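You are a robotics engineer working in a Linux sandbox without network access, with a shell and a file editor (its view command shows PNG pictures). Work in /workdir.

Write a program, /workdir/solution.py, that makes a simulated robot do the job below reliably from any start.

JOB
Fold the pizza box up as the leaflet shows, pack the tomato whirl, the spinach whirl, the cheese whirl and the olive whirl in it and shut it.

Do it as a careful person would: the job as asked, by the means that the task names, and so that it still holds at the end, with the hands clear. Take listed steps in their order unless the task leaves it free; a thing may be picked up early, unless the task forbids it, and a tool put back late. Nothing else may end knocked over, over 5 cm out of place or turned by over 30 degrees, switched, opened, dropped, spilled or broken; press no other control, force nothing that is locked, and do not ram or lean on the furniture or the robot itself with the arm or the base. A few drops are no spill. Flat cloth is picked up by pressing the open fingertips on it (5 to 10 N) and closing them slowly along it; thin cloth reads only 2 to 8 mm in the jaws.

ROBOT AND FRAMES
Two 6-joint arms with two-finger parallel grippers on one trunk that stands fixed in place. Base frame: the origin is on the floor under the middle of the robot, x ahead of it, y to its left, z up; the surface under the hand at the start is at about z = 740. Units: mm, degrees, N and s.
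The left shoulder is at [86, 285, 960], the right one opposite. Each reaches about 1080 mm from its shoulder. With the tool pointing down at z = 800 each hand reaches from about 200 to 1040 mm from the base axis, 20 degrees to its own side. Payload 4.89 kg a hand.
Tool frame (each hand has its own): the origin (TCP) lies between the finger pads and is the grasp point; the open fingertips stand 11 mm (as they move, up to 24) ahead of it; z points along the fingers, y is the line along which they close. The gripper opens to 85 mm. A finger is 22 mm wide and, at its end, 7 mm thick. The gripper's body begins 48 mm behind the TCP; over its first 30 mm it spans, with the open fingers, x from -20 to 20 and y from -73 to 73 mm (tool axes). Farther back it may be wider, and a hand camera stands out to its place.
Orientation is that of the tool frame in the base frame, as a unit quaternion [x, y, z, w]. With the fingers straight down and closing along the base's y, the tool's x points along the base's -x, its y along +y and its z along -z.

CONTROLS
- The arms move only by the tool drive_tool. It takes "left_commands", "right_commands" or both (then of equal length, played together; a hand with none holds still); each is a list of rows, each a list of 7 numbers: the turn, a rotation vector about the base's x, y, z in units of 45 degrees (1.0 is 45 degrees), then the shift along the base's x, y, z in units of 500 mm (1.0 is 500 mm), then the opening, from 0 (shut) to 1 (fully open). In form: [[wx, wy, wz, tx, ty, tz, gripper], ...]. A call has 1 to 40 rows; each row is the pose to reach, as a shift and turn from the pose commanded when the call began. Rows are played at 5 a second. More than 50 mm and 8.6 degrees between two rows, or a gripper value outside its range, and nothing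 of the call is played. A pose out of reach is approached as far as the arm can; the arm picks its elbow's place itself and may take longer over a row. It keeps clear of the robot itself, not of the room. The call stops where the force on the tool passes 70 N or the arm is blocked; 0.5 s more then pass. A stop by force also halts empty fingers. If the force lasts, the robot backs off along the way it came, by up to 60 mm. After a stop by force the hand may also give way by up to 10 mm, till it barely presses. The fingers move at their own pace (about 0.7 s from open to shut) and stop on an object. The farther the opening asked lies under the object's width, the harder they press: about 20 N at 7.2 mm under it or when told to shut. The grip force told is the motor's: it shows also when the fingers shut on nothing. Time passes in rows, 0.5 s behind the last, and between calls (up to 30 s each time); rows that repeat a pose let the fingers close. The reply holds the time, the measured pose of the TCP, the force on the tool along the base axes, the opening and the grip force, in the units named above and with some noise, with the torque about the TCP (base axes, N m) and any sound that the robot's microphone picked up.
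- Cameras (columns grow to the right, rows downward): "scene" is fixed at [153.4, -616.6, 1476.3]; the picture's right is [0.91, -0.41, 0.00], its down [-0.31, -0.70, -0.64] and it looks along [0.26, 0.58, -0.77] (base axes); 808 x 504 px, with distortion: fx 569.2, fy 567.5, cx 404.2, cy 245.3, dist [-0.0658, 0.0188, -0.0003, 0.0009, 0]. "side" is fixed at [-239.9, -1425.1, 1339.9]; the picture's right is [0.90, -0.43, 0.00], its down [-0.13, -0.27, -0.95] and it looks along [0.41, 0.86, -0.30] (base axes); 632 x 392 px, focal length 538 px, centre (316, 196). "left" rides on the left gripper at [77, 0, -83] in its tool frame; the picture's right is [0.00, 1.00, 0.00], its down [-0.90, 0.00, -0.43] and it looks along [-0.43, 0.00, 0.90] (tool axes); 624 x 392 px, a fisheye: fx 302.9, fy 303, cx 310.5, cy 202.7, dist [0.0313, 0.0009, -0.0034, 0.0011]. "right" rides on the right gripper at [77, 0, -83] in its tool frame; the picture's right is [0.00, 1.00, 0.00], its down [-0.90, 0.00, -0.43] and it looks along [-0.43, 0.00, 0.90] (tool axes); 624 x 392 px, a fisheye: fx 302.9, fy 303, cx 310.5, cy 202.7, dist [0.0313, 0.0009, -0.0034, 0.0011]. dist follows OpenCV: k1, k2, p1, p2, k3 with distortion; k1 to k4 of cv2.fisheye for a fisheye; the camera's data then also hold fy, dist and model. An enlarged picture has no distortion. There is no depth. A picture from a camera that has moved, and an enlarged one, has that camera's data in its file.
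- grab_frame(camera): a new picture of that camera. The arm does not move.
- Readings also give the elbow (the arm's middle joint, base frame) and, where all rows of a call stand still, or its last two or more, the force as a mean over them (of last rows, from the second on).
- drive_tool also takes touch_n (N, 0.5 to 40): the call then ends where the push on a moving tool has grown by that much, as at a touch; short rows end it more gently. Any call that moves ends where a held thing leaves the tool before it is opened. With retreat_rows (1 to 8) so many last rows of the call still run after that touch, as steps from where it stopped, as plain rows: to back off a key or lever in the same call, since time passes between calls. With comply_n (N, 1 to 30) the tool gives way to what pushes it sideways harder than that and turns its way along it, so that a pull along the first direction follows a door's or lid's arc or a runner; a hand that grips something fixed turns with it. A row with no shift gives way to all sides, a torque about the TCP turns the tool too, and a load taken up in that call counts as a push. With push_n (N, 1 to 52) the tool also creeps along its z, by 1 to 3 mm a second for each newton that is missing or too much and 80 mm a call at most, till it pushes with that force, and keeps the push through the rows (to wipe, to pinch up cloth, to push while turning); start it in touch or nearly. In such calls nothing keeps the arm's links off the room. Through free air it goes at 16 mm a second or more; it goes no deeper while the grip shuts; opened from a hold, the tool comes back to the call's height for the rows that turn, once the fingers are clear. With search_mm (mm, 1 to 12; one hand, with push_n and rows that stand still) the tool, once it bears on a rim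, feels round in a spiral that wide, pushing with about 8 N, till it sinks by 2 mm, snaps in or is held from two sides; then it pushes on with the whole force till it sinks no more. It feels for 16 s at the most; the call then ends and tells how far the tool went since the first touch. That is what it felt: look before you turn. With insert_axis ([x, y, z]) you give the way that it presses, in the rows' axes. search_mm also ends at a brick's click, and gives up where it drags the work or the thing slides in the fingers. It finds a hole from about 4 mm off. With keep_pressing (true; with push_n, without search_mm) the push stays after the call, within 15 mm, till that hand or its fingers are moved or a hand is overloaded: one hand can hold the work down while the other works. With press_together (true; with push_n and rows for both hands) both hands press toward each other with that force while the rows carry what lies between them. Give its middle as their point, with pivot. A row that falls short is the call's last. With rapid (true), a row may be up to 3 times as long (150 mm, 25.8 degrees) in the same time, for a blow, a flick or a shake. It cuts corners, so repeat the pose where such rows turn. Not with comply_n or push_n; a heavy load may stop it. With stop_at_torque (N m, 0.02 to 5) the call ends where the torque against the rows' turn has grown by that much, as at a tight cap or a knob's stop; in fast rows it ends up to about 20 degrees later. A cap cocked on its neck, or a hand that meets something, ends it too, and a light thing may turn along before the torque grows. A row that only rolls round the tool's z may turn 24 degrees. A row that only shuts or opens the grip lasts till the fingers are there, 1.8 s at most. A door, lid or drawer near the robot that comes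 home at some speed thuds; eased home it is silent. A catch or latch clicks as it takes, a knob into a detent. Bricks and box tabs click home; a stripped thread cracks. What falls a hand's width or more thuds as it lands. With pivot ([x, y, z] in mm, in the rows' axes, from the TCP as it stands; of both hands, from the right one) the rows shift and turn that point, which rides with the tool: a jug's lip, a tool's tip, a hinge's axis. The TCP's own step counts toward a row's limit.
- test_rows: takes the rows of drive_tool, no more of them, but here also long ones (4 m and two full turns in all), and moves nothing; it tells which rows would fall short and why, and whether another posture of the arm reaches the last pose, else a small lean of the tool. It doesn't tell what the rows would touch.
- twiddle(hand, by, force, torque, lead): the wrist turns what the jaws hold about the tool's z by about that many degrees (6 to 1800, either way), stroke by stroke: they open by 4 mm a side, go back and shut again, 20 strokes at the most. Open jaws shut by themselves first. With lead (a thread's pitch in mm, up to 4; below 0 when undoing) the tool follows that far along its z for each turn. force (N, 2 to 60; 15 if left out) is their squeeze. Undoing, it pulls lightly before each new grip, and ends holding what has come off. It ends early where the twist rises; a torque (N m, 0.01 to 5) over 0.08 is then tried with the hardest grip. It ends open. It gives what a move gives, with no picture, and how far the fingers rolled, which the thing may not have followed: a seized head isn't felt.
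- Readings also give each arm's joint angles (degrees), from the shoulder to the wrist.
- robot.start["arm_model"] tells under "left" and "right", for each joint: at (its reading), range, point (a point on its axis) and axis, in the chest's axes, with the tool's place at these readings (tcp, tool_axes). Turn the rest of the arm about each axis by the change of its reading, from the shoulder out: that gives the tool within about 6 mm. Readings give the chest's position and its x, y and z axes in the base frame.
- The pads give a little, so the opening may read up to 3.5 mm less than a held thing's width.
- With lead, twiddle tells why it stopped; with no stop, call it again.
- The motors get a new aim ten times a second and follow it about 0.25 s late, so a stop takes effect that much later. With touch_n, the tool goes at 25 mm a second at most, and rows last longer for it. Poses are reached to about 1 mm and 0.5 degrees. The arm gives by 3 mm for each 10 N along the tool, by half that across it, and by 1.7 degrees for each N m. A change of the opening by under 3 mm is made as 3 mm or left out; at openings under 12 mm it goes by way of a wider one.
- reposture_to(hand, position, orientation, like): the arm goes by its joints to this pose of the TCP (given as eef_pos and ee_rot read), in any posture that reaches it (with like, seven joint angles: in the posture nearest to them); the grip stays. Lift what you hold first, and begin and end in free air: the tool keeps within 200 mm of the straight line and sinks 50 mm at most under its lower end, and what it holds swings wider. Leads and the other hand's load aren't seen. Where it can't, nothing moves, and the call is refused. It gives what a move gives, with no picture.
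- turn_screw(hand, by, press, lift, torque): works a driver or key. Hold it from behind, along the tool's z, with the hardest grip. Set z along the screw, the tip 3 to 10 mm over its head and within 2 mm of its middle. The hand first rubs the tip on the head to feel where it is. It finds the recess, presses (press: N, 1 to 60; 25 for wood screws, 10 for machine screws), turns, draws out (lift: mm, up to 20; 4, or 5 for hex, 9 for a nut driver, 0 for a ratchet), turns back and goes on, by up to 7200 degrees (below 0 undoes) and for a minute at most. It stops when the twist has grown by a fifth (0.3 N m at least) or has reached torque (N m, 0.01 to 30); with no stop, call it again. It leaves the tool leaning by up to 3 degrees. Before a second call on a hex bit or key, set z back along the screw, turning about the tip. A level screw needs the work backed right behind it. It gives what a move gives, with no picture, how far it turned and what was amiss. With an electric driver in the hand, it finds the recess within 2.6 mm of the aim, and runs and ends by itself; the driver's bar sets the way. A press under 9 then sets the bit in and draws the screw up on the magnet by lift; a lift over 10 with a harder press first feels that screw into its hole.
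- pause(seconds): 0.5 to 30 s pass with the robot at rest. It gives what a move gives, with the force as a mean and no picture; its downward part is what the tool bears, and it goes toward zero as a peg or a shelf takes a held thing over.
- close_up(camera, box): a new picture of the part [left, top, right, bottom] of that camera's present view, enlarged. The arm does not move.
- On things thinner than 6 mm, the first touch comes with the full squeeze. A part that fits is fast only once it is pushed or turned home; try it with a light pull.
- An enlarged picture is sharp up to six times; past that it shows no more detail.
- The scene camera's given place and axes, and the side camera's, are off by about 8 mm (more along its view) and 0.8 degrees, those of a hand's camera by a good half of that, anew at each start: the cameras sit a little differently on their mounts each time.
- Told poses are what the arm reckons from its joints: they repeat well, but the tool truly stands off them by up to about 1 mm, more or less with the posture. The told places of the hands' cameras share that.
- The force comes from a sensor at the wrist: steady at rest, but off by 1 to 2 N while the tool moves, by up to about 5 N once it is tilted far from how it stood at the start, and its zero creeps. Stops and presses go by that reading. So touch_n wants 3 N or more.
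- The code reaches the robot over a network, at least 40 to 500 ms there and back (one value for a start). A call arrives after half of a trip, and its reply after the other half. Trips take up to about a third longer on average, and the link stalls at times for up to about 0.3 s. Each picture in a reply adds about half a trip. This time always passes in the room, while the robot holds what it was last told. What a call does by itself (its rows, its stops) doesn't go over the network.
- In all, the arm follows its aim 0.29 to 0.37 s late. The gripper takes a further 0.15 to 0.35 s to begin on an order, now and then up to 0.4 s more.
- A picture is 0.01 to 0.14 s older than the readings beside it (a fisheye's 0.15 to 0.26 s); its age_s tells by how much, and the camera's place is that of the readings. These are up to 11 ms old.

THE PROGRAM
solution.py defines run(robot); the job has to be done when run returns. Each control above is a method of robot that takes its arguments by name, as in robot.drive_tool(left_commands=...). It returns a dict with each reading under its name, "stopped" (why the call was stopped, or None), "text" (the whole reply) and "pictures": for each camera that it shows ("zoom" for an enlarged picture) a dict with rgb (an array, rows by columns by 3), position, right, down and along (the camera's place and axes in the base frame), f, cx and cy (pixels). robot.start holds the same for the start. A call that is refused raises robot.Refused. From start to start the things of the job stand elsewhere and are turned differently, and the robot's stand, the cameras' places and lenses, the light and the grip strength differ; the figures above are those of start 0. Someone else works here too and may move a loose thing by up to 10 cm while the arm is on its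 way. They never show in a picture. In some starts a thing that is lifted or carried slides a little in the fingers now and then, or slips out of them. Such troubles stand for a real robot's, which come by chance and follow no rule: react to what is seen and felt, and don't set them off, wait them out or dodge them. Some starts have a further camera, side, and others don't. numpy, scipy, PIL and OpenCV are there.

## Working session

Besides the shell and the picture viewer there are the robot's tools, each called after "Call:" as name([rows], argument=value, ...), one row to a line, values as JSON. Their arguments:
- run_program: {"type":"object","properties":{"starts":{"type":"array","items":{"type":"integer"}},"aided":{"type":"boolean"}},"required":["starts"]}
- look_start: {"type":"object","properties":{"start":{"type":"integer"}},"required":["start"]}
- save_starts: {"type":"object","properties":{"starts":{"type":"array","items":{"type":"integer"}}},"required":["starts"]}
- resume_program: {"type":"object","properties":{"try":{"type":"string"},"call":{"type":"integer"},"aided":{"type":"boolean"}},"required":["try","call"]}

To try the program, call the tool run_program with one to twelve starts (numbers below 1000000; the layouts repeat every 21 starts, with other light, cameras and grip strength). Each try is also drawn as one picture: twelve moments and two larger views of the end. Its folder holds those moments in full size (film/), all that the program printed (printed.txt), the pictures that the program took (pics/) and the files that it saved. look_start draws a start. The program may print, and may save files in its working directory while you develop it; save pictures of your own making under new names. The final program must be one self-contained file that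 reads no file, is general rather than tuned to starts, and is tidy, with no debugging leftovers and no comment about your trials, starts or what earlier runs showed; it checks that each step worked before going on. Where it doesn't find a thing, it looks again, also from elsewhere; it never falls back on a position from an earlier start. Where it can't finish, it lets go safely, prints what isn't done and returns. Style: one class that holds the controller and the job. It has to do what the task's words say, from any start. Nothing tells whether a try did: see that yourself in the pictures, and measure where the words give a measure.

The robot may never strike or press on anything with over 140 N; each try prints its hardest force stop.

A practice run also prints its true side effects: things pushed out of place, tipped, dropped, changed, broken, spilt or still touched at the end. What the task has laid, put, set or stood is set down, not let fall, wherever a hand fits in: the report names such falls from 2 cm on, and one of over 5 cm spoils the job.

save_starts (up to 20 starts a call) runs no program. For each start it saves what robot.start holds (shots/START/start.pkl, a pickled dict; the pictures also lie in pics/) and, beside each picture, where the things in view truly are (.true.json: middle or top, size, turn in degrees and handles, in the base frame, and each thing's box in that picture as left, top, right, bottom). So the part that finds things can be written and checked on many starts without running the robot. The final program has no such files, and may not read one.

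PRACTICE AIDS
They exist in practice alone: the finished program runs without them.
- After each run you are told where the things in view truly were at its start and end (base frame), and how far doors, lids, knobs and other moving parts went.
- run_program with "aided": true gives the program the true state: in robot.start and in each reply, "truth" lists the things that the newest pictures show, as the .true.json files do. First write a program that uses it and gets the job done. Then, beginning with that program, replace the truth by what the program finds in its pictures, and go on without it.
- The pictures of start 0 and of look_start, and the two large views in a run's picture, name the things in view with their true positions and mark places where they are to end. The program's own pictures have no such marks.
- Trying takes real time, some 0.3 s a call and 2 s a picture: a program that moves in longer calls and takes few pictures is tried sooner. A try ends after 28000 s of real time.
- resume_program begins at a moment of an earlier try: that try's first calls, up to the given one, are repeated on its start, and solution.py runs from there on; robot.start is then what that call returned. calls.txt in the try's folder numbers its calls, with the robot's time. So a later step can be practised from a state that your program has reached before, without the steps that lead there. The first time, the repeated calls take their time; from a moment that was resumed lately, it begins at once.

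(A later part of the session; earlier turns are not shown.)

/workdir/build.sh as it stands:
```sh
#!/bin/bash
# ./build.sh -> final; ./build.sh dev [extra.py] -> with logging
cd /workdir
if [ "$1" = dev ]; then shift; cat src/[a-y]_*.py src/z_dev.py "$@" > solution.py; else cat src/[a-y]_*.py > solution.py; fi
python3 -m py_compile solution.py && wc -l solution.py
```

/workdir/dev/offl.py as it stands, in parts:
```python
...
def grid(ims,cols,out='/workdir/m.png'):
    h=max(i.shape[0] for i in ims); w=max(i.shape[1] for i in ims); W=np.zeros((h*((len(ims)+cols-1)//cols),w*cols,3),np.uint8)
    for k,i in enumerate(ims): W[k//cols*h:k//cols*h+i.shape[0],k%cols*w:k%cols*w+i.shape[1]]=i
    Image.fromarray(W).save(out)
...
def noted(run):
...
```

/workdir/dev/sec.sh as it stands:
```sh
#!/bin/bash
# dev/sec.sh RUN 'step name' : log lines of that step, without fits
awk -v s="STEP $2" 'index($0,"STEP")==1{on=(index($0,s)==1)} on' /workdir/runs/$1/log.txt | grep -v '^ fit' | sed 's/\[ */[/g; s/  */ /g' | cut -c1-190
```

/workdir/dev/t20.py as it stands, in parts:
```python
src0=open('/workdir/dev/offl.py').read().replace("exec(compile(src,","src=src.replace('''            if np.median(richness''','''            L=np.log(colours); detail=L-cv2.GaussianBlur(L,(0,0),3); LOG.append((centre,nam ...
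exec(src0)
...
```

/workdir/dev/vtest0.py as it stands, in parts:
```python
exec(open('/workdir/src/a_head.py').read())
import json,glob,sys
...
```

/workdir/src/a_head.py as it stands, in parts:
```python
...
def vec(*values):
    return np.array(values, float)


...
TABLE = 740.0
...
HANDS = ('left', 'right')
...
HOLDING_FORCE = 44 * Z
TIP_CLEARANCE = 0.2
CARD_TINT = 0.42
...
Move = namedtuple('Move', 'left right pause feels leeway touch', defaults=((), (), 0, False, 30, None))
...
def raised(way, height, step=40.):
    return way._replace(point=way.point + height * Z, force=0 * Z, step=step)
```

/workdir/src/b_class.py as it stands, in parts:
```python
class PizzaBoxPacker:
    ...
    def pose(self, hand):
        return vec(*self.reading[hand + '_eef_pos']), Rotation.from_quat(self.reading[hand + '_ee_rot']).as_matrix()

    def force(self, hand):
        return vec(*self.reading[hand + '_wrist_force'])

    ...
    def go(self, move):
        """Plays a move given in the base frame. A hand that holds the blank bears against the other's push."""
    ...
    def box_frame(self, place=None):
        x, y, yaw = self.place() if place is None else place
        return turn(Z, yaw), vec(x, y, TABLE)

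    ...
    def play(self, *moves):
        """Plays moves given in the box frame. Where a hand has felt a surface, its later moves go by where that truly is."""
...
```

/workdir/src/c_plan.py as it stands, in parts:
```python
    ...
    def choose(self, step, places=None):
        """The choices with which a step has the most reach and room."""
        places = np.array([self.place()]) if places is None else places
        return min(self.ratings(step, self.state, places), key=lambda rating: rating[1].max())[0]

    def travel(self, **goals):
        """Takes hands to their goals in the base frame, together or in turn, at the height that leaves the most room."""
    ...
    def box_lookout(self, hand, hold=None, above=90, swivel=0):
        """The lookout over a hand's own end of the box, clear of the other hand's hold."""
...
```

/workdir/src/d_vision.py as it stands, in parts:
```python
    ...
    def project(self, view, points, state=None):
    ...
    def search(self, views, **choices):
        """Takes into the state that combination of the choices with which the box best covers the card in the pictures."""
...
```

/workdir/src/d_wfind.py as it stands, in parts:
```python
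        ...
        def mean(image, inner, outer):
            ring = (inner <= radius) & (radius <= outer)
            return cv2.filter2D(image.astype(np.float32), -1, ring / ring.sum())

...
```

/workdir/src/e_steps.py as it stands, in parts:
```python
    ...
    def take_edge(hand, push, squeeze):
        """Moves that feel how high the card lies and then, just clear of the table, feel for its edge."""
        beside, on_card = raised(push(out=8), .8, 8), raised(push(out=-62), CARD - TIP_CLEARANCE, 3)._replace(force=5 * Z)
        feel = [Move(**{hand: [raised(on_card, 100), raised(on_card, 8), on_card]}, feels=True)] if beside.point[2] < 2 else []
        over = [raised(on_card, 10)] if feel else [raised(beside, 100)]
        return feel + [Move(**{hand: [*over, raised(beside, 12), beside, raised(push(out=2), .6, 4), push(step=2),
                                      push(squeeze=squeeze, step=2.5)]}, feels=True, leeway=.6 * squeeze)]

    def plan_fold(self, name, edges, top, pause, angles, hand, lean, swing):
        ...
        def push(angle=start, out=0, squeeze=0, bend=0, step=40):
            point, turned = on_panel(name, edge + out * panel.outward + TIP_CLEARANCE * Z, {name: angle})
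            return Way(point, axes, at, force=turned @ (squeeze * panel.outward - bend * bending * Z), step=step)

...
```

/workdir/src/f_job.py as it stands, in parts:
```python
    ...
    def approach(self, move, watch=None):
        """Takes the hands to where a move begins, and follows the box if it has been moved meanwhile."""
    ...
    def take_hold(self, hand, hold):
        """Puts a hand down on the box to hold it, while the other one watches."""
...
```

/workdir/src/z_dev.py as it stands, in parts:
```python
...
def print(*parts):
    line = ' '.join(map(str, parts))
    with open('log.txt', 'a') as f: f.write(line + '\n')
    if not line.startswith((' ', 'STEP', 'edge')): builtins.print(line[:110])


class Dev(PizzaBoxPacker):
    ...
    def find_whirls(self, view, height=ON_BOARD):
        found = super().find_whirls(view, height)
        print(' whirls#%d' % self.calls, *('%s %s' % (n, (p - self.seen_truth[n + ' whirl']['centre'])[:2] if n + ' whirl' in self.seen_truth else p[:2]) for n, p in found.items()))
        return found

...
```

```bash
cd /workdir; ls runs/059_start4/pics | sed -n 1,5p; ls runs/059_start4/pics | wc -l; cat dev/offl.py; ls dev | tr '\n' ' '; dev/sec.sh 059_start4 'flap' | head -30; dev/sec.sh 059_start5 'far side' | head -12; dev/sec.sh 059_start11 'far side' | head -12
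```

```text
000_left.json
000_left.png
000_right.json
000_right.png
000_scene.json
256
import json,glob,sys,pickle,time,os
from PIL import Image
src=''.join(open(f).read() for f in sorted(glob.glob('/workdir/src/[a-y]_*.py')))
exec(compile(src,'src','exec'))
np.set_printoptions(precision=1,suppress=True,linewidth=200)
class Fake:
    def __init__(s,start): s.start=start
def shot(s):
    st=pickle.load(open(f'/workdir/shots/{s}/start.pkl','rb')); return PizzaBoxPacker(Fake(st)),st
def truth(s):
    T={}
    for f in glob.glob(f'/workdir/shots/{s}/pics/*.true.json'):
        for t in json.load(open(f))['things']: T[t['name']]=t
    return T
def overlay(j,v,scale=1):
    im=cv2.resize(v.data['rgb'],None,fx=scale,fy=scale,interpolation=cv2.INTER_CUBIC).astype(np.float32)
    im=np.clip(im*(200/np.percentile(im,95)),0,255); s=cv2.resize(v.seen,None,fx=scale,fy=scale); im[...,2]+=60*(1-s); im=np.clip(im,0,255).astype(np.uint8)
    P=j.rim_points(j.state); u=j.project(v,P)
    for p in u[1]: cv2.circle(im,tuple(np.round(((p+.5)*scale-.5)).astype(int)),0,(255,255,255),-1)
    face,idx,n,t,ok=j.find_edges(v,P,4); q=u[face,idx]; m=t-dot(q,n)
    for p,o,mm in zip(q,ok,m): cv2.circle(im,tuple(np.round(((p+.5)*scale-.5)).astype(int)),1,(0,255,0) if o and abs(mm)<2.5 else (255,0,0),-1)
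    return im
def grid(ims,cols,out='/workdir/m.png'):
    h=max(i.shape[0] for i in ims); w=max(i.shape[1] for i in ims); W=np.zeros((h*((len(ims)+cols-1)//cols),w*cols,3),np.uint8)
    for k,i in enumerate(ims): W[k//cols*h:k//cols*h+i.shape[0],k%cols*w:k%cols*w+i.shape[1]]=i
    Image.fromarray(W).save(out)
def load(f):
    c=json.load(open(f[:-4]+'.json')); c['rgb']=np.array(Image.open(f).convert('RGB'))
    for k in ('position','right','down','along'): c[k]=np.array(c[k])
    return c
def at_pic(j,cam,c):
    "sets the reading of that hand from its camera's place"
    ax=np.array([c['right'],c['down'],c['along']]).T; M=np.array([[0,1,0],[-.903,0,-.43],[-.43,0,.903]]).T
    R=ax@M.T; p=c['position']-R@[77,0,-83]
    j.reading=dict(j.reading); j.reading[cam+'_eef_pos']=p; j.reading[cam+'_ee_rot']=Rotation.from_matrix(R).as_quat()
def noted(run):
    "yields (call, job, views, truth) for each look of a run"
    notes=pickle.load(open(f'/workdir/runs/{run}/notes.pkl','rb'))
    grabs=[int(l.split()[0]) for l in open(f'/workdir/runs/{run}/calls.txt') if 'grab_frame' in l]
    pics=[f for f in sorted(glob.glob(f'/workdir/runs/{run}/pics/*.png')) if not os.path.basename(f).startswith('000')]
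    pics.sort(key=lambda f:int(os.path.basename(f).split('_')[0]))
    by=dict(zip(grabs,pics)); white=first_white(run)
    for call in sorted(notes):
        n=notes[call]; fs=[by[c] for c in (call-1,call) if c in by]
        if not fs: continue
        j=PizzaBoxPacker(Fake(n['reading'])); j.state.update(n['state']); j.white=dict(n.get('white') or white); j.whirls=dict(n['whirls']); j.table_edge=n['edge']
        j.holder,j.hold=n['holder'],n['hold'] and Way(*n['hold'])
        yield call,j,(lambda j=j,fs=fs:[j.make_view(f.split('_')[-1][:-4],load(f)) for f in fs]),n['truth']
def first_white(run):
    out={}
    for cam in (*HANDS,'scene'):
        f=f'/workdir/runs/{run}/pics/000_{cam}.png'
        if not os.path.exists(f): continue
        rgb=cv2.GaussianBlur(load(f)['rgb'].astype(np.float32),(0,0),.6)+4
        out[cam]=PizzaBoxPacker.colour_cast(rgb[rgb.max(2)>=.3*np.percentile(rgb.max(2),90)])
    return out
b1.py e1.py e2.py e3.py e4.py e5.py e6.py f1.py f2.py f3.py g1.py g2.py g3.py g4.py g5.py g6.py h1.py h2.py h3.py h4.py h5.py k1.py k2.py k3.py k4.py k5.py k6.py k7.py k8.py lib0.py lib1.py lib2.py mont.py off.py offl.py sec.sh t1.py t10.py t11.py t12.py t13.py t14.py t15.py t16.py t17.py t18.py t19.py t2.py t20.py t21.py t22.py t3.py t4.py t5.py t6.py t7.py t8.py t9.py vtest0.py w1.py w2.py STEP flap #201 hand=right lean=0 swing=0 t436
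 #203 r [-0. 0. 0.1] [-1.3 -3.1 5.9] [0.2 0.6 -0. ]
 #204 r [1. 5.2 2.9] [0.9 -0.1 1.4] [0.2 0.6 -0. ]
flap: the right hand does not feel what it should
STEP flap #208 hand=right lean=0 swing=0 t447
 #210 r [0. -0.2 -0.1] [-1.8 -2.6 5.8] [0.2 0.7 -0.1]
 #211 r [1.5 5.9 2.8] [0.3 -5.3 7.8] [0.2 0.7 -0.1]
flap: the right hand does not feel what it should
STEP flap #215 hand=right lean=0 swing=0 t459
 #217 r [0.2 -0.5 -0.1] [0.1 -0.6 5. ] [0.4 0.6 -0.1]
 #218 r [1. 0.5 0.5] [0.8 -20.1 0.6] [0.4 0.6 -0.1]
 #220 r [0.2 0.9 -1.2] [1.6 -1.1 2.3] fla=156 [0.4 0.8 -0.1]
 #221 r [-0.1 0. -0.1] [0.6 -0.4 -0.2] fla=92 [0.4 0.8 -0.1]
STEP far side #27 hand=left lean=0 swing=0 t66
 #31 r [0.4 0.4 0.4] [0.5 -0.4 0.9] [-0.5 1.2 -0.2]
 #32 r [0. 0.2 0.3] [0.2 -0.6 0.7] [-0.5 1.2 -0.2]
 #33 r [-1.5 -0.3 -0.2] [-2. 0.3 48.6] [-0.5 1.2 -0.2]
 #37 l [-1.4 0.9 0.1] [-1.9 0.7 3.8] [0. 1.5 -0.1]
 #38 l [-6.5 -0.1 3. ] [3.5 -0.3 6.9] [0. 1.5 -0.1]
far side: the left hand does not feel what it should
STEP far side #42 hand=left lean=0 swing=0 t92
 #44 l [-0.6 0.4 -0. ] [-1.5 1.3 7.4] [0.1 0.6 -0.2]
 #45 l [-1.6 -0.2 0.2] [16.5 -1.4 0.5] [0.1 0.6 -0.2]
 #47 l [1.6 -0. 2.2] [5.7 0.1 8.4] fs=147 ffe=-28 fbe=-28 [0.5 0.6 -0.5]
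 #48 l [-0.2 0.1 -0.4] [-0.2 -0.3 0. ] fs=86 ffe=-12 fbe=-13 [0.5 0.6 -0.5]
STEP far side #27 hand=right lean=0 swing=0 t62
 #31 l [0.7 -0.3 0.1] [0.4 1.7 0.6] [0.1 0.3 0.1]
 #32 l [0.6 -0.4 -0. ] [-0.2 2. 0.8] [0.1 0.3 0.1]
 #33 l [-1.2 0.2 -0.1] [-2.9 0.1 51. ] [0.1 0.3 0.1]
 #37 r [-0.5 -0.2 -0.4] [-0.5 -0.3 3.2] [0. 0.2 0.1]
 #38 r [-4.6 0.5 2.4] [3.7 -1.8 8.1] [0. 0.2 0.1]
far side: the right hand does not feel what it should
STEP far side #42 hand=right lean=0 swing=0 t88
 #44 r [0.2 0. -0.3] [1.1 -0.7 3.3] [0.7 0.2 0. ]
 #45 r [-1.8 -0.2 -0.1] [14.7 -1.8 1.1] [0.7 0.2 0. ]
 #47 r [1.6 -0.5 2.2] [4.6 -1.9 7.4] fs=146 ffe=-28 fbe=-28 [0.5 0.2 0.1]
 #48 r [-0.1 -0.5 -0.1] [-0.5 -1.1 -1. ] fs=86 ffe=-12 fbe=-12 [0.5 0.2 0.1]
```

```bash
cd /workdir; cat > dev/t23.py <<'E'
import re,glob,sys,numpy as np
num=r'\[([^\]]*)\]'
rows=[]
for f in sorted(glob.glob('runs/05[479]_*/log.txt')+glob.glob('runs/06*/log.txt')):
    L=open(f).read().split('\n'); step=None
    for i,l in enumerate(L):
        if l.startswith('STEP'): step=l; continue
        if not step or not re.match(r'STEP (far side|near side|flap|far wing|near wing)',step): continue
        m=re.match(r'  #(\d+) ([lr]) '+num+' '+num,l)
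        if not m: continue
        hand=re.search(r'hand=(\w)',step).group(1)
        if m.group(2)!=hand: continue
        d=np.array(m.group(3).split(),float); F=np.array(m.group(4).split(),float)
        pop='does not feel' in L[i+1]
        ax=1 if 'flap' in step else 0
        if pop or abs(F[ax])>11:
            p=re.match(r'  #(\d+) ([lr]) '+num+' '+num,L[i-1])
            feel=(np.array(p.group(3).split(),float),np.array(p.group(4).split(),float)) if p and p.group(2)==hand else None
            sg=-1 if ('near' in step or 'flap' in step) else 1
            err=re.findall(num,l)[-1].split()
            rows.append((f.split('/')[1],' '.join(step.split()[1:3]),hand,re.search(r'lean=(\d+)',step).group(1),pop,feel and feel[0][2],feel and feel[1][2],sg*d[ax],d[2],sg*F[ax],F[2],sg*float(err[ax])))
            step=None
for r in rows:
    if r[4]: print(r)
ok=[r for r in rows if not r[4] and r[5] is not None]
print(len(rows),len(ok))
for name in ('far side','near side','flap','far wing','near wing'):
    a=np.array([r[5:] for r in ok if r[1].startswith(name)],float)
    if len(a): print(name,len(a),'feel dz,Fz | out,dz,F,Fz,err','\n mean',a.mean(0).round(1),'\n sd  ',a.std(0).round(1),'\n max ',a.max(0),'\n min ',a.min(0))
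E
python3 dev/t23.py
```

```text
('054_start1', 'far side', 'l', '0', True, np.float64(-0.3), np.float64(4.0), np.float64(-6.4), np.float64(2.8), np.float64(3.6), np.float64(6.3), -0.0)
('054_start1', 'near wing', 'l', '0', True, np.float64(-0.3), np.float64(4.8), np.float64(-8.0), np.float64(2.9), np.float64(2.3), np.float64(5.2), 1.2)
('054_start3', 'far side', 'l', '0', True, np.float64(0.8), np.float64(7.0), np.float64(-5.6), np.float64(2.9), np.float64(4.2), np.float64(7.4), -0.7)
('059_start11', 'far side', 'r', '0', True, np.float64(-0.4), np.float64(3.2), np.float64(-4.6), np.float64(2.4), np.float64(3.7), np.float64(8.1), 0.0)
('059_start4', 'flap #201', 'r', '0', True, np.float64(0.1), np.float64(5.9), np.float64(-5.2), np.float64(2.9), np.float64(0.1), np.float64(1.4), -0.6)
('059_start4', 'flap #208', 'r', '0', True, np.float64(-0.1), np.float64(5.8), np.float64(-5.9), np.float64(2.8), np.float64(5.3), np.float64(7.8), -0.7)
('059_start5', 'far side', 'l', '0', True, np.float64(0.1), np.float64(3.8), np.float64(-6.5), np.float64(3.0), np.float64(3.5), np.float64(6.9), 0.0)
91 71
far side 23 feel dz,Fz | out,dz,F,Fz,err 
 mean [-0.2  5.6 -1.5  0.2 15.8  1.3 -0.1] 
 sd   [0.4 1.3 0.5 0.2 1.2 0.8 0.6] 
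 max  [ 0.7  7.4 -0.4  0.8 18.7  2.7  1.3] 
 min  [-0.8  3.3 -2.4 -0.1 13.  -0.1 -1.1]
near side 24 feel dz,Fz | out,dz,F,Fz,err 
 mean [-0.1  5.7 -1.7  0.  16.9  0.4 -0.2] 
 sd   [0.4 1.  0.5 0.3 1.5 0.5 0.6] 
 max  [ 0.6  7.9 -0.6  1.  19.3  1.5  0.8] 
 min  [-0.6  4.2 -2.7 -0.7 13.3 -0.8 -1.2]
flap 12 feel dz,Fz | out,dz,F,Fz,err 
 mean [-0.3  5.4 -0.7  0.2 18.4  1.3 -0.4] 
 sd   [0.3 1.3 0.3 0.3 1.5 1.3 0.5] 
 max  [ 0.4  7.7 -0.2  0.8 20.9  4.   1. ] 
 min  [-0.6  3.8 -1.4 -0.1 16.  -0.9 -1.3]
far wing 8 feel dz,Fz | out,dz,F,Fz,err 
 mean [-0.3  5.5 -0.8  0.3 16.3  1.   0.4] 
 sd   [0.3 1.5 0.4 0.1 0.7 0.8 0.5] 
 max  [ 0.4  8.2 -0.4  0.5 17.3  2.1  1.2] 
 min  [-0.6  3.5 -1.4  0.1 15.4 -0.5 -0.4]
near wing 4 feel dz,Fz | out,dz,F,Fz,err 
 mean [-0.5  5.2 -1.4  0.4 16.7  0.5 -0. ] 
 sd   [0.2 1.1 0.3 0.2 1.8 0.5 1. ] 
 max  [-0.1  6.4 -1.1  0.7 18.9  1.1  1.4] 
 min  [-0.6  3.4 -1.9  0.1 13.8 -0.2 -1.4]
```

```bash
cd /workdir; grep -n 'fit#3[0-9]' runs/059_start5/log.txt runs/059_start11/log.txt runs/059_start4/log.txt runs/059_start8/log.txt | cut -c1-60; cat > dev/k9.py <<'E'


def go_on(job):
    job.verbose = False
    step = job.steps['far side']
    choices = job.choose(step); hand = choices['hand']
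    plan = step.planner(job.state, **choices)
    feel, take = plan.moves[:2]
    job.approach(feel)
    rng = np.random.default_rng(1)
    for rep in range(7):
        for dz in (-.4, 0, .5, 1.0):
            shift = vec(0, rng.uniform(-12, 12), 0)
            f = [w._replace(point=w.point + shift) for w in getattr(feel, hand)[1:]]
            t = [w._replace(point=w.point + shift + dz * Z * (i > 1)) for i, w in enumerate(getattr(take, hand))]
            try:
                job.play(feel._replace(**{hand: f}), take._replace(**{hand: t}, leeway=40))
                way = job.stands[hand]; p, R = job.pose(hand); axes = job.box_frame()[0]
                d = (p + R @ way.at - way.point) @ axes; F = job.force(hand) @ axes
                print(' RES', dz, 'POP' if F[0] < 9 else 'ok', d, F, 'z %.1f' % ((p + R @ way.at)[2] - TABLE))
                job.play(Move(**{hand: [raised(t[-2], 0 if F[0] > 9 else 5, 4), raised(t[2], 5, 4), t[1]]}))
            except Trouble as trouble:
                print(' RES', dz, 'STOP', trouble)
                job.go(Move(**{h: [raised(job.stands[h], 15, 8), raised(job.stands[h], 70)] for h in HANDS if h != job.holder}))
                job.travel(**{h: job.box_lookout(h, job.hold) for h in HANDS if h != job.holder})
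                job.take_hold(plan.holder, plan.hold); job.approach(feel)
E
./res.sh dev/k9.py 059_start5:35 059_start11:35 059_start4:35 059_start8:35
```

```text
runs/059_start5/log.txt:13: fit#30 0.94 [506.3 -56.4   0. ] 
runs/059_start5/log.txt:17: fit#35 0.86 [506.8 -56.1   0. ] 
runs/059_start5/log.txt:187: fit#300 0.97 [495.9 -54.8   6.7
runs/059_start5/log.txt:197: fit#313 0.96 [495.8 -55.2   6.8
runs/059_start5/log.txt:199: fit#320 0.98 [496.  -54.5   6.7
runs/059_start5/log.txt:209: fit#333 0.97 [496.  -55.5   6.7
runs/059_start5/log.txt:211: fit#340 0.97 [496.  -54.7   6.7
runs/059_start5/log.txt:214: fit#343 0.87 [496.7 -54.8   6.5
runs/059_start5/log.txt:220: fit#351 0.96 [499.2 -54.6   9.7
runs/059_start5/log.txt:222: fit#354 0.82 [498.  -55.1   9.3
runs/059_start5/log.txt:228: fit#363 0.93 [498.9 -53.8   9.8
runs/059_start11/log.txt:13: fit#30 0.96 [ 564.1 -304.5  -33
runs/059_start11/log.txt:17: fit#35 0.92 [ 564.  -304.6  -33
runs/059_start11/log.txt:193: fit#304 0.97 [ 569.4 -304.4  -
runs/059_start11/log.txt:203: fit#317 0.90 [ 569.4 -302.9  -
runs/059_start11/log.txt:206: fit#324 0.97 [ 569.3 -304.4  -
runs/059_start11/log.txt:209: fit#327 0.96 [ 568.1 -304.4  -
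runs/059_start11/log.txt:215: fit#335 0.98 [ 571.7 -303.7  -
runs/059_start11/log.txt:217: fit#338 0.83 [ 571.1 -303.   -
runs/059_start11/log.txt:223: fit#347 0.98 [ 570.6 -303.5  -
runs/059_start4/log.txt:13: fit#31 0.97 [507.9  88.9   1. ] 
runs/059_start4/log.txt:15: fit#34 0.97 [507.7  89.2   1. ] 
runs/059_start4/log.txt:19: fit#39 0.93 [508.1  88.5   1. ] 
runs/059_start4/log.txt:201: fit#301 0.96 [496.9  87.4   7.2
runs/059_start4/log.txt:203: fit#308 0.97 [496.4  87.5   7.3
runs/059_start4/log.txt:215: fit#323 0.96 [496.8  89.    7.2
runs/059_start4/log.txt:217: fit#330 0.97 [496.6  88.4   7.2
runs/059_start4/log.txt:227: fit#343 0.95 [496.9  88.8   7.1
runs/059_start4/log.txt:229: fit#350 0.97 [496.7  88.2   7.2
runs/059_start4/log.txt:232: fit#353 0.95 [497.3  87.5   7.1
runs/059_start4/log.txt:238: fit#361 0.96 [496.2  91.4   7.8
runs/059_start4/log.txt:240: fit#364 0.93 [496.1  93.3   7.7
runs/059_start4/log.txt:246: fit#373 0.96 [495.7  91.9   7.6
runs/059_start8/log.txt:18: fit#36 0.93 [714.6  69.4  -0.8] 
runs/059_start8/log.txt:20: fit#39 0.97 [714.5  68.1  -0.9] 
runs/059_start8/log.txt:204: fit#311 0.88 [697.1  67.5   1.8
runs/059_start8/log.txt:206: fit#318 0.92 [696.3  67.9   2. 
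runs/059_start8/log.txt:216: fit#331 0.88 [696.6  67.7   1.9
runs/059_start8/log.txt:218: fit#338 0.92 [696.1  67.9   2. 
runs/059_start8/log.txt:221: fit#341 0.93 [696.9  67.3   2.2
runs/059_start8/log.txt:227: fit#349 0.97 [697.5  71.1   4.4
runs/059_start8/log.txt:229: fit#352 0.90 [697.2  72.3   4.2
runs/059_start8/log.txt:235: fit#361 0.96 [697.8  71.6   4.3
1367 solution.pyTraceback (most recent call last):
  File "<stdin>", line 6, in <module>
AssertionError: ('059_start4', [3, 6, 9, 11, 13, 15, 18, 23, 26, 31, 34, 39, 48, 51, 56, 65, 72, 79, 82, 87, 94, 101, 104, 109, 117, 120, 125, 138, 141, 146, 154, 162, 169, 176, 179, 184, 193, 201, 208, 215, 224, 227, 232, 242, 246, 256, 263, 266, 270, 272, 275, 279, 282, 286, 288, 291, 301, 308, 311, 323, 330, 333, 343, 350, 353, 361, 364, 373])
```

```bash
cd /workdir; grep -n -A9 'STEP far side' runs/059_start4/log.txt | cut -c1-80; ./res.sh dev/k9.py 059_start5:35 059_start11:35 059_start4:39
```

```text
14:STEP far side #31 hand=left lean=0 swing=0 t66
15- fit#34 0.97 [507.7  89.2   1. ] err [-0.7  1.2  0.2]  t69
16-  #35 r [ 0.  -0.4  0.2] [-0.3  0.   0.1]  [-0.7  1.2  0.2]
17-  #36 r [ 0.4 -0.1 -0.2] [ 0.2 -0.   0. ]  [-0.7  1.2  0.2]
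18-  #37 r [-1.9 -0.8  0.2] [-4.9 -0.5 50. ]  [-0.7  1.6 -0. ]
19- fit#39 0.93 [508.1  88.5   1. ] err [-0.3  0.9  0. ]  t75
20-  #41 l [-0.4  0.9 -0.1] [-1.8  2.6  6.6]  [-0.3  0.9  0. ]
21-  #42 l [-1.7 -0.   0.3] [15.2 -0.7  0.8]  [-0.3  0.9  0. ]
22-  #44 l [1.4 0.2 2.1] [5.1 1.1 7.8] fs=147 ffe=-28 fbe=-28 [-0.3  0.9  0. ]
23-  #45 l [-0.4 -0.   0.1] [ 0.6  0.1 -0.1] fs=86 ffe=-12 fbe=-12 [-0.3  0.9  0
1391 solution.py
```

Call:
resume_program(try="059_start5", call=35, aided=true)

```text
start 5: the program ran to its end; ended at 297 s after 85 calls; force stops 0; side effects: pizza box is still touched; picture: runs/060_start5/film.png
truly, at the start (base frame, mm): pizza box middle [621.0, -59.0, 741.0], turned 176.0 degrees; tomato whirl middle [577.0, 349.0, 761.0], turned 125.0 degrees; pizza box inside top [621.0, -61.0, 743.0], turned 176.0 degrees; spinach whirl middle [626.0, 279.0, 761.0], turned -165.0 degrees; cheese whirl middle [651.0, 401.0, 761.0], turned -95.0 degrees; olive whirl middle [700.0, 330.0, 761.0], turned -25.0 degrees; cooling board middle [638.0, 340.0, 745.0], turned 125.0 degrees; pizza box right side middle [516.0, -52.0, 741.0], turned to 0.0 degrees (shut 90.0, open 0.0); pizza box right back ear middle [509.0, -162.0, 741.0], turned to 0.0 degrees (shut 90.0, open 0.0); pizza box back wall middle [614.0, -170.0, 741.0], turned to -0.0 degrees (shut 90.0, open 0.0); pizza box right front ear middle [524.0, 60.0, 741.0], turned to -0.0 degrees (shut 90.0, open 0.0); pizza box front wall middle [629.0, 51.0, 741.0], turned to -0.0 degrees (shut 90.0, open 0.0); pizza box wall top middle [631.0, 78.0, 741.0], turned to -0.0 degrees (shut 90.0, open 0.0); pizza box left side middle [727.0, -67.0, 741.0], turned to 0.0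 degrees (shut 90.0, open 0.0); pizza box inner wall middle [633.0, 105.0, 741.0], turned to 0.0 degrees (shut 90.0, open 0.0); pizza box left back ear middle [719.0, -177.0, 741.0], turned to 0.0 degrees (shut 90.0, open 0.0)
truly, at the end (base frame, mm): pizza box middle [507.0, -58.0, 741.0], turned -179.0 degrees; tomato whirl middle [577.0, 349.0, 761.0], turned 125.0 degrees; pizza box inside top [507.0, -60.0, 743.0], turned -179.0 degrees; spinach whirl middle [626.0, 279.0, 761.0], turned -165.0 degrees; cheese whirl middle [651.0, 401.0, 761.0], turned -95.0 degrees; olive whirl middle [700.0, 330.0, 761.0], turned -25.0 degrees; pizza box left side middle [613.0, -56.0, 742.0], turned to 0.8 degrees (shut 90.0, open 0.0); pizza box back wall middle [509.0, -169.0, 742.0], turned to 0.5 degrees (shut 90.0, open 0.0); pizza box left back ear middle [614.0, -167.0, 742.0], turned to 1.3 degrees (shut 90.0, open 0.0); pizza box right back ear middle [403.0, -170.0, 742.0], turned to 0.4 degrees (shut 90.0, open 0.0); pizza box right side middle [401.0, -60.0, 742.0], turned to 0.3 degrees (shut 90.0, open 0.0); pizza box left front ear middle [611.0, 56.0, 742.0], turned to 0.5 degrees (shut 90.0, open 0.0); pizza box lid middle [510.0, -274.0, 742.0], turned to -0.5 degrees (shut 90.0, open 0.0); pizza box front wall middle [506.0, 53.0, 742.0], turned to -0.0 degrees (shut 90.0, open 0.0); pizza box right lid wing middle [415.0, -279.0, 742.0], turned to 0.2 degrees (shut 90.0, open 0.0); pizza box left lid wing middle [606.0, -276.0, 742.0], turned to 0.2 degrees (shut 90.0, open 0.0)
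truly, parts that move: pizza box right side turns from 90 (shut) to 0 (open) degrees: 0 at the start, 0 to 0.3 on the way, 0.3 at the end; pizza box right back ear turns from 90 (shut) to 0 (open) degrees: 0 at the start, 0 to 0.4 on the way, 0.4 at the end; pizza box back wall turns from 90 (shut) to 0 (open) degrees: -0 at the start, -0.3 to 0.5 on the way, 0.5 at the end; pizza box right front ear turns from 90 (shut) to 0 (open) degrees: -0 at the start, -0 to 0.1 on the way, 0.1 at the end; pizza box front wall turns from 90 (shut) to 0 (open) degrees: -0 at the start, -0 to -0 on the way, -0 at the end; pizza box wall top turns from 90 (shut) to 0 (open) degrees: -0 at the start, -0 to 0.6 on the way, 0.5 at the end; pizza box left side turns from 90 (shut) to 0 (open) degrees: 0 at the start, 0 to 1.6 on the way, 0.8 at the end; pizza box inner wall turns from 90 (shut) to 0 (open) degrees: 0 at the start, 0 to 0 on the way, -0 at the end
```

Call:
resume_program(try="059_start11", call=35, aided=true)

```text
start 11: the program ran to its end; ended at 288 s after 85 calls; force stops 0; side effects: pizza box is still touched; picture: runs/061_start11/film.png
truly, at the start (base frame, mm): pizza box middle [622.0, -404.0, 741.0], turned 131.0 degrees; tomato whirl middle [823.0, -160.0, 761.0], turned 160.0 degrees; pizza box inside top [621.0, -405.0, 743.0], turned 131.0 degrees; spinach whirl middle [904.0, -190.0, 761.0], turned -130.0 degrees; cheese whirl middle [854.0, -76.0, 761.0], turned -60.0 degrees; olive whirl middle [935.0, -105.0, 761.0], turned 10.0 degrees; pizza box back wall middle [539.0, -477.0, 741.0], turned to -0.0 degrees (shut 90.0, open 0.0); pizza box right back ear middle [470.0, -397.0, 741.0], turned to 0.0 degrees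 (shut 90.0, open 0.0); pizza box right side middle [553.0, -324.0, 741.0], turned to 0.0 degrees (shut 90.0, open 0.0); pizza box right lid wing middle [395.0, -477.0, 741.0], turned to 0.0 degrees (shut 90.0, open 0.0); pizza box lid middle [460.0, -547.0, 741.0], turned to 0.0 degrees (shut 90.0, open 0.0); pizza box left back ear middle [609.0, -556.0, 741.0], turned to 0.0 degrees (shut 90.0, open 0.0); pizza box left side middle [692.0, -483.0, 741.0], turned to 0.0 degrees (shut 90.0, open 0.0); pizza box left lid wing middle [521.0, -620.0, 741.0], turned to 0.0 degrees (shut 90.0, open 0.0); pizza box front wall middle [706.0, -330.0, 741.0], turned to -0.0 degrees (shut 90.0, open 0.0); pizza box right front ear middle [637.0, -250.0, 741.0], turned to -0.0 degrees (shut 90.0, open 0.0)
truly, at the end (base frame, mm): pizza box middle [565.0, -305.0, 741.0], turned 146.0 degrees; tomato whirl middle [823.0, -160.0, 761.0], turned 160.0 degrees; pizza box inside top [564.0, -306.0, 743.0], turned 146.0 degrees; spinach whirl middle [904.0, -190.0, 761.0], turned -130.0 degrees; cheese whirl middle [854.0, -76.0, 761.0], turned -60.0 degrees; olive whirl middle [935.0, -105.0, 761.0], turned 10.0 degrees; pizza box left side middle [652.0, -365.0, 741.0], turned to 0.0 degrees (shut 90.0, open 0.0); pizza box front wall middle [628.0, -214.0, 742.0], turned to 0.1 degrees (shut 90.0, open 0.0); pizza box wall top middle [643.0, -191.0, 742.0], turned to 0.7 degrees (shut 90.0, open 0.0); pizza box inner wall middle [658.0, -169.0, 742.0], turned to -0.0 degrees (shut 90.0, open 0.0); pizza box left back ear middle [589.0, -455.0, 742.0], turned to 0.1 degrees (shut 90.0, open 0.0); pizza box right front ear middle [541.0, -152.0, 742.0], turned to 0.1 degrees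 (shut 90.0, open 0.0); pizza box left front ear middle [715.0, -272.0, 742.0], turned to 0.1 degrees (shut 90.0, open 0.0); pizza box right side middle [478.0, -245.0, 742.0], turned to 0.1 degrees (shut 90.0, open 0.0); pizza box back wall middle [502.0, -396.0, 741.0], turned to 0.0 degrees (shut 90.0, open 0.0); pizza box right back ear middle [416.0, -336.0, 742.0], turned to 0.0 degrees (shut 90.0, open 0.0)
truly, parts that move: pizza box back wall turns from 90 (shut) to 0 (open) degrees: -0 at the start, -0.2 to -0 on the way, 0 at the end; pizza box right back ear turns from 90 (shut) to 0 (open) degrees: 0 at the start, 0 to 0 on the way, 0 at the end; pizza box right side turns from 90 (shut) to 0 (open) degrees: 0 at the start, 0 to 0.1 on the way, 0.1 at the end; pizza box right lid wing turns from 90 (shut) to 0 (open) degrees: 0 at the start, 0 to 0.2 on the way, 0.2 at the end; pizza box lid turns from 90 (shut) to 0 (open) degrees: 0 at the start, -0.1 to 0.1 on the way, -0.1 at the end; pizza box left back ear turns from 90 (shut) to 0 (open) degrees: 0 at the start, 0 to 0.1 on the way, 0.1 at the end; pizza box left side turns from 90 (shut) to 0 (open) degrees: 0 at the start, 0 to 0.4 on the way, 0 at the end; pizza box left lid wing turns from 90 (shut) to 0 (open) degrees: 0 at the start, 0 to 0.2 on the way, 0.2 at the end
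```

```bash
cd /workdir; for r in 060_start5 061_start11; do echo == $r; grep RES runs/$r/log.txt | sort -k2,2n -s | sed 's/\[ */[/g; s/  */ /g'; done
```

```text
== 060_start5
 RES -0.4 ok [-1.5 0.4 1. ] [18.6 1.2 0.5] z 1.0
 RES -0.4 ok [-1.5 0.2 0.5] [18.7 -1.3 1.4] z 0.5
 RES -0.4 ok [-0.9 0.3 0.5] [17. 1.3 3.5] z 0.4
 RES -0.4 ok [-1. 0. 0.3] [17.6 -0.2 2.5] z 0.3
 RES -0.4 ok [-0.6 0.4 0.6] [17.6 0.4 2.3] z 0.5
 RES -0.4 ok [-0.6 0.3 0.3] [18.1 -0. 3.1] z 0.3
 RES -0.4 ok [-0.9 0.4 0.5] [16.4 1.5 3.5] z 0.5
 RES 0 ok [-1.6 0.5 0.7] [18.8 -0.2 0.6] z 1.2
 RES 0 ok [-1.3 0.5 -0. ] [17.1 1.6 0.3] z 0.4
 RES 0 ok [-1. 0.5 0.1] [16.8 0.2 0.3] z 0.4
 RES 0 ok [-0.6 0.5 -0. ] [16.1 1.5 2.6] z 0.2
 RES 0 ok [-1.2 0.1 0. ] [18.5 -0.7 0.5] z 0.4
 RES 0 ok [-1. 0.1 0.1] [16.9 -1.3 2.1] z 0.5
 RES 0 ok [-1.1 0.4 0. ] [15.4 -1.3 1.6] z 0.4
 RES 0.5 ok [-1.3 0.2 0.1] [15.7 1.1 0.5] z 1.1
 RES 0.5 ok [-1.3 0.3 0. ] [16.3 0.7 0.6] z 0.8
 RES 0.5 ok [-1.1 0.5 -0.3] [16.7 1.5 1.3] z 0.5
 RES 0.5 ok [-1. 0.2 0. ] [16. -0.7 -0.2] z 0.9
 RES 0.5 ok [-1. 0.1 -0.3] [17.8 -1. -0.1] z 0.5
 RES 0.5 ok [-1.1 0.1 -0.2] [17.6 -2.3 0.6] z 0.6
 RES 0.5 ok [-1.1 0.2 -0.8] [17.7 -1. 1.7] z 0.3
 RES 1.0 ok [-1.3 0.1 0. ] [16.5 0.7 1.2] z 1.5
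 RES 1.0 POP [-5.9 -0.5 1.8] [3.2 0.2 6.6] z 3.2
 RES 1.0 POP [-5.7 -0.5 2. ] [4.6 -1.2 7.9] z 3.2
 RES 1.0 ok [-1.1 0.3 -0.2] [17.6 -0.1 0.4] z 1.1
 RES 1.0 ok [-0.9 0.3 -0.5] [16.5 -0.5 0.1] z 0.8
 RES 1.0 ok [-1.2 0.6 -1. ] [15.6 1. -0.4] z 0.4
 RES 1.0 ok [-0.9 0.1 -0.5] [15.7 -0.9 0.2] z 1.0
== 061_start11
 RES -0.4 ok [-1.4 -0.4 0.6] [15.3 -1.6 0.7] z -0.1
 RES -0.4 ok [-1.4 0.2 0.3] [15.8 -1.7 0.4] z -0.1
 RES -0.4 ok [-1.3 0.4 0.2] [16.6 -0.8 1. ] z -0.5
 RES -0.4 ok [-0.9 0.3 0.4] [15.8 -1.4 0. ] z -0.2
 RES -0.4 ok [-0.9 0.1 0.5] [15.2 -1.6 -0.3] z -0.2
 RES -0.4 ok [-0.7 0.2 0.1] [15.7 -1.9 0.6] z -0.5
 RES -0.4 ok [-0.6 0.9 0.3] [16.8 -1.6 2.3] z -0.4
 RES 0 ok [-1.2 -0.4 0.1] [14.5 -1.8 0. ] z -0.2
 RES 0 ok [-1.3 -0.1 0.1] [15.5 -1.1 0.3] z -0.1
 RES 0 POP [-4.6 1.2 2.6] [4.8 -1.4 8.4] z 2.4
 RES 0 ok [-0.8 0.1 -0. ] [14.9 -2.1 0.7] z -0.4
 RES 0 ok [-0.9 0.6 0.2] [15.8 -1.2 0.4] z -0.0
 RES 0 ok [-0.8 0.5 0.1] [15.3 -1.9 0.6] z -0.2
 RES 0 ok [-0.7 0.5 -0. ] [15.2 -1.1 0.5] z -0.2
 RES 0.5 POP [-5.2 0.5 2.2] [3.7 -1.2 7.1] z 2.6
 RES 0.5 POP [-5. 1. 2.3] [3.9 -0.6 6.9] z 2.6
 RES 0.5 POP [-5.2 1. 2. ] [2.4 -1.1 7.2] z 2.3
 RES 0.5 POP [-4.8 1. 1.9] [3.2 -0.8 6.2] z 2.3
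 RES 0.5 POP [-4.9 1. 2. ] [3.8 -1.3 7.2] z 2.4
 RES 0.5 POP [-4.5 1.3 1.9] [3.8 -1.2 6.9] z 2.3
 RES 0.5 POP [-4.2 1.1 2.1] [4.3 -1.2 8. ] z 2.3
 RES 1.0 POP [-4.9 0.6 1.7] [3.9 -1.3 6.9] z 2.4
 RES 1.0 POP [-5.7 0.7 1.8] [3.7 -0.9 6.4] z 2.5
 RES 1.0 POP [-5.3 0.8 1.3] [3.1 -1.6 6.5] z 2.1
 RES 1.0 POP [-5.6 1. 1.6] [3.7 -0.5 7.2] z 2.4
 RES 1.0 POP [-4.9 0.9 1.6] [3. -0.8 6.3] z 2.5
 RES 1.0 POP [-4.3 1.2 1.9] [4.1 -1. 7.4] z 2.5
 RES 1.0 POP [-5. 1.3 1.6] [3.8 -1.3 6.7] z 2.4
```

```bash
cd /workdir; python3 - <<'E'
import re
for p in ('src/a_head.py','src/e_steps.py'):
    s=open(p).read()
    s=s.replace("TIP_CLEARANCE = 0.2","TIP_SINK = 0.25").replace("CARD - TIP_CLEARANCE","CARD + TIP_SINK").replace("+ TIP_CLEARANCE * Z","- TIP_SINK * Z")
    open(p,'w').write(s)
E
grep -n 'TIP_SINK\|TIP_CLEAR' src/*.py | cut -c1-120
cat > dev/t24.py <<'E'
exec(open('/workdir/dev/offl.py').read())
run=sys.argv[1]; ims=[]
for call,j,views,T in noted(run):
    if str(call) in sys.argv[2:]:
        vs=views(); v=[v for v in vs if v.camera=='left'][0]
        f=j.find_whirls(v); print(call,{n:p[:2] for n,p in f.items()})
        im=np.clip(v.data['rgb']*1.0,0,255).astype(np.uint8).copy()
        for n,p in f.items():
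            u=j.project(v,p+28*Z); cv2.putText(im,n,tuple(u.astype(int)),0,.5,(255,255,255),1)
        ims.append(im)
grid(ims,2)
E
python3 dev/t24.py 059_start4 266 275 272 291
```

```text
src/a_head.py:112:TIP_SINK = 0.25
src/e_steps.py:13:        beside, on_card = raised(push(out=8), .8, 8), raised(push(out=-62), CARD + TIP_SINK, 3)._repla
src/e_steps.py:28:            point, turned = on_panel(name, edge + out * panel.outward - TIP_SINK * Z, {name: angle})
src/e_steps.py:63:            point, turned = on_panel(name, (width + out) * outward + (FRONT + radius) * end * Y - TIP_
266 {'spinach': array([788.3, 414.7])}
272 {'spinach': array([669.6, 358.7]), 'cheese': array([771.6, 406.7]), 'olive': array([740.1, 325.7])}
275 {'spinach': array([786.5, 410.8]), 'olive': array([741.5, 329.8])}
291 {'olive': array([786.5, 416.8]), 'spinach': array([657.5, 359.8])}
```

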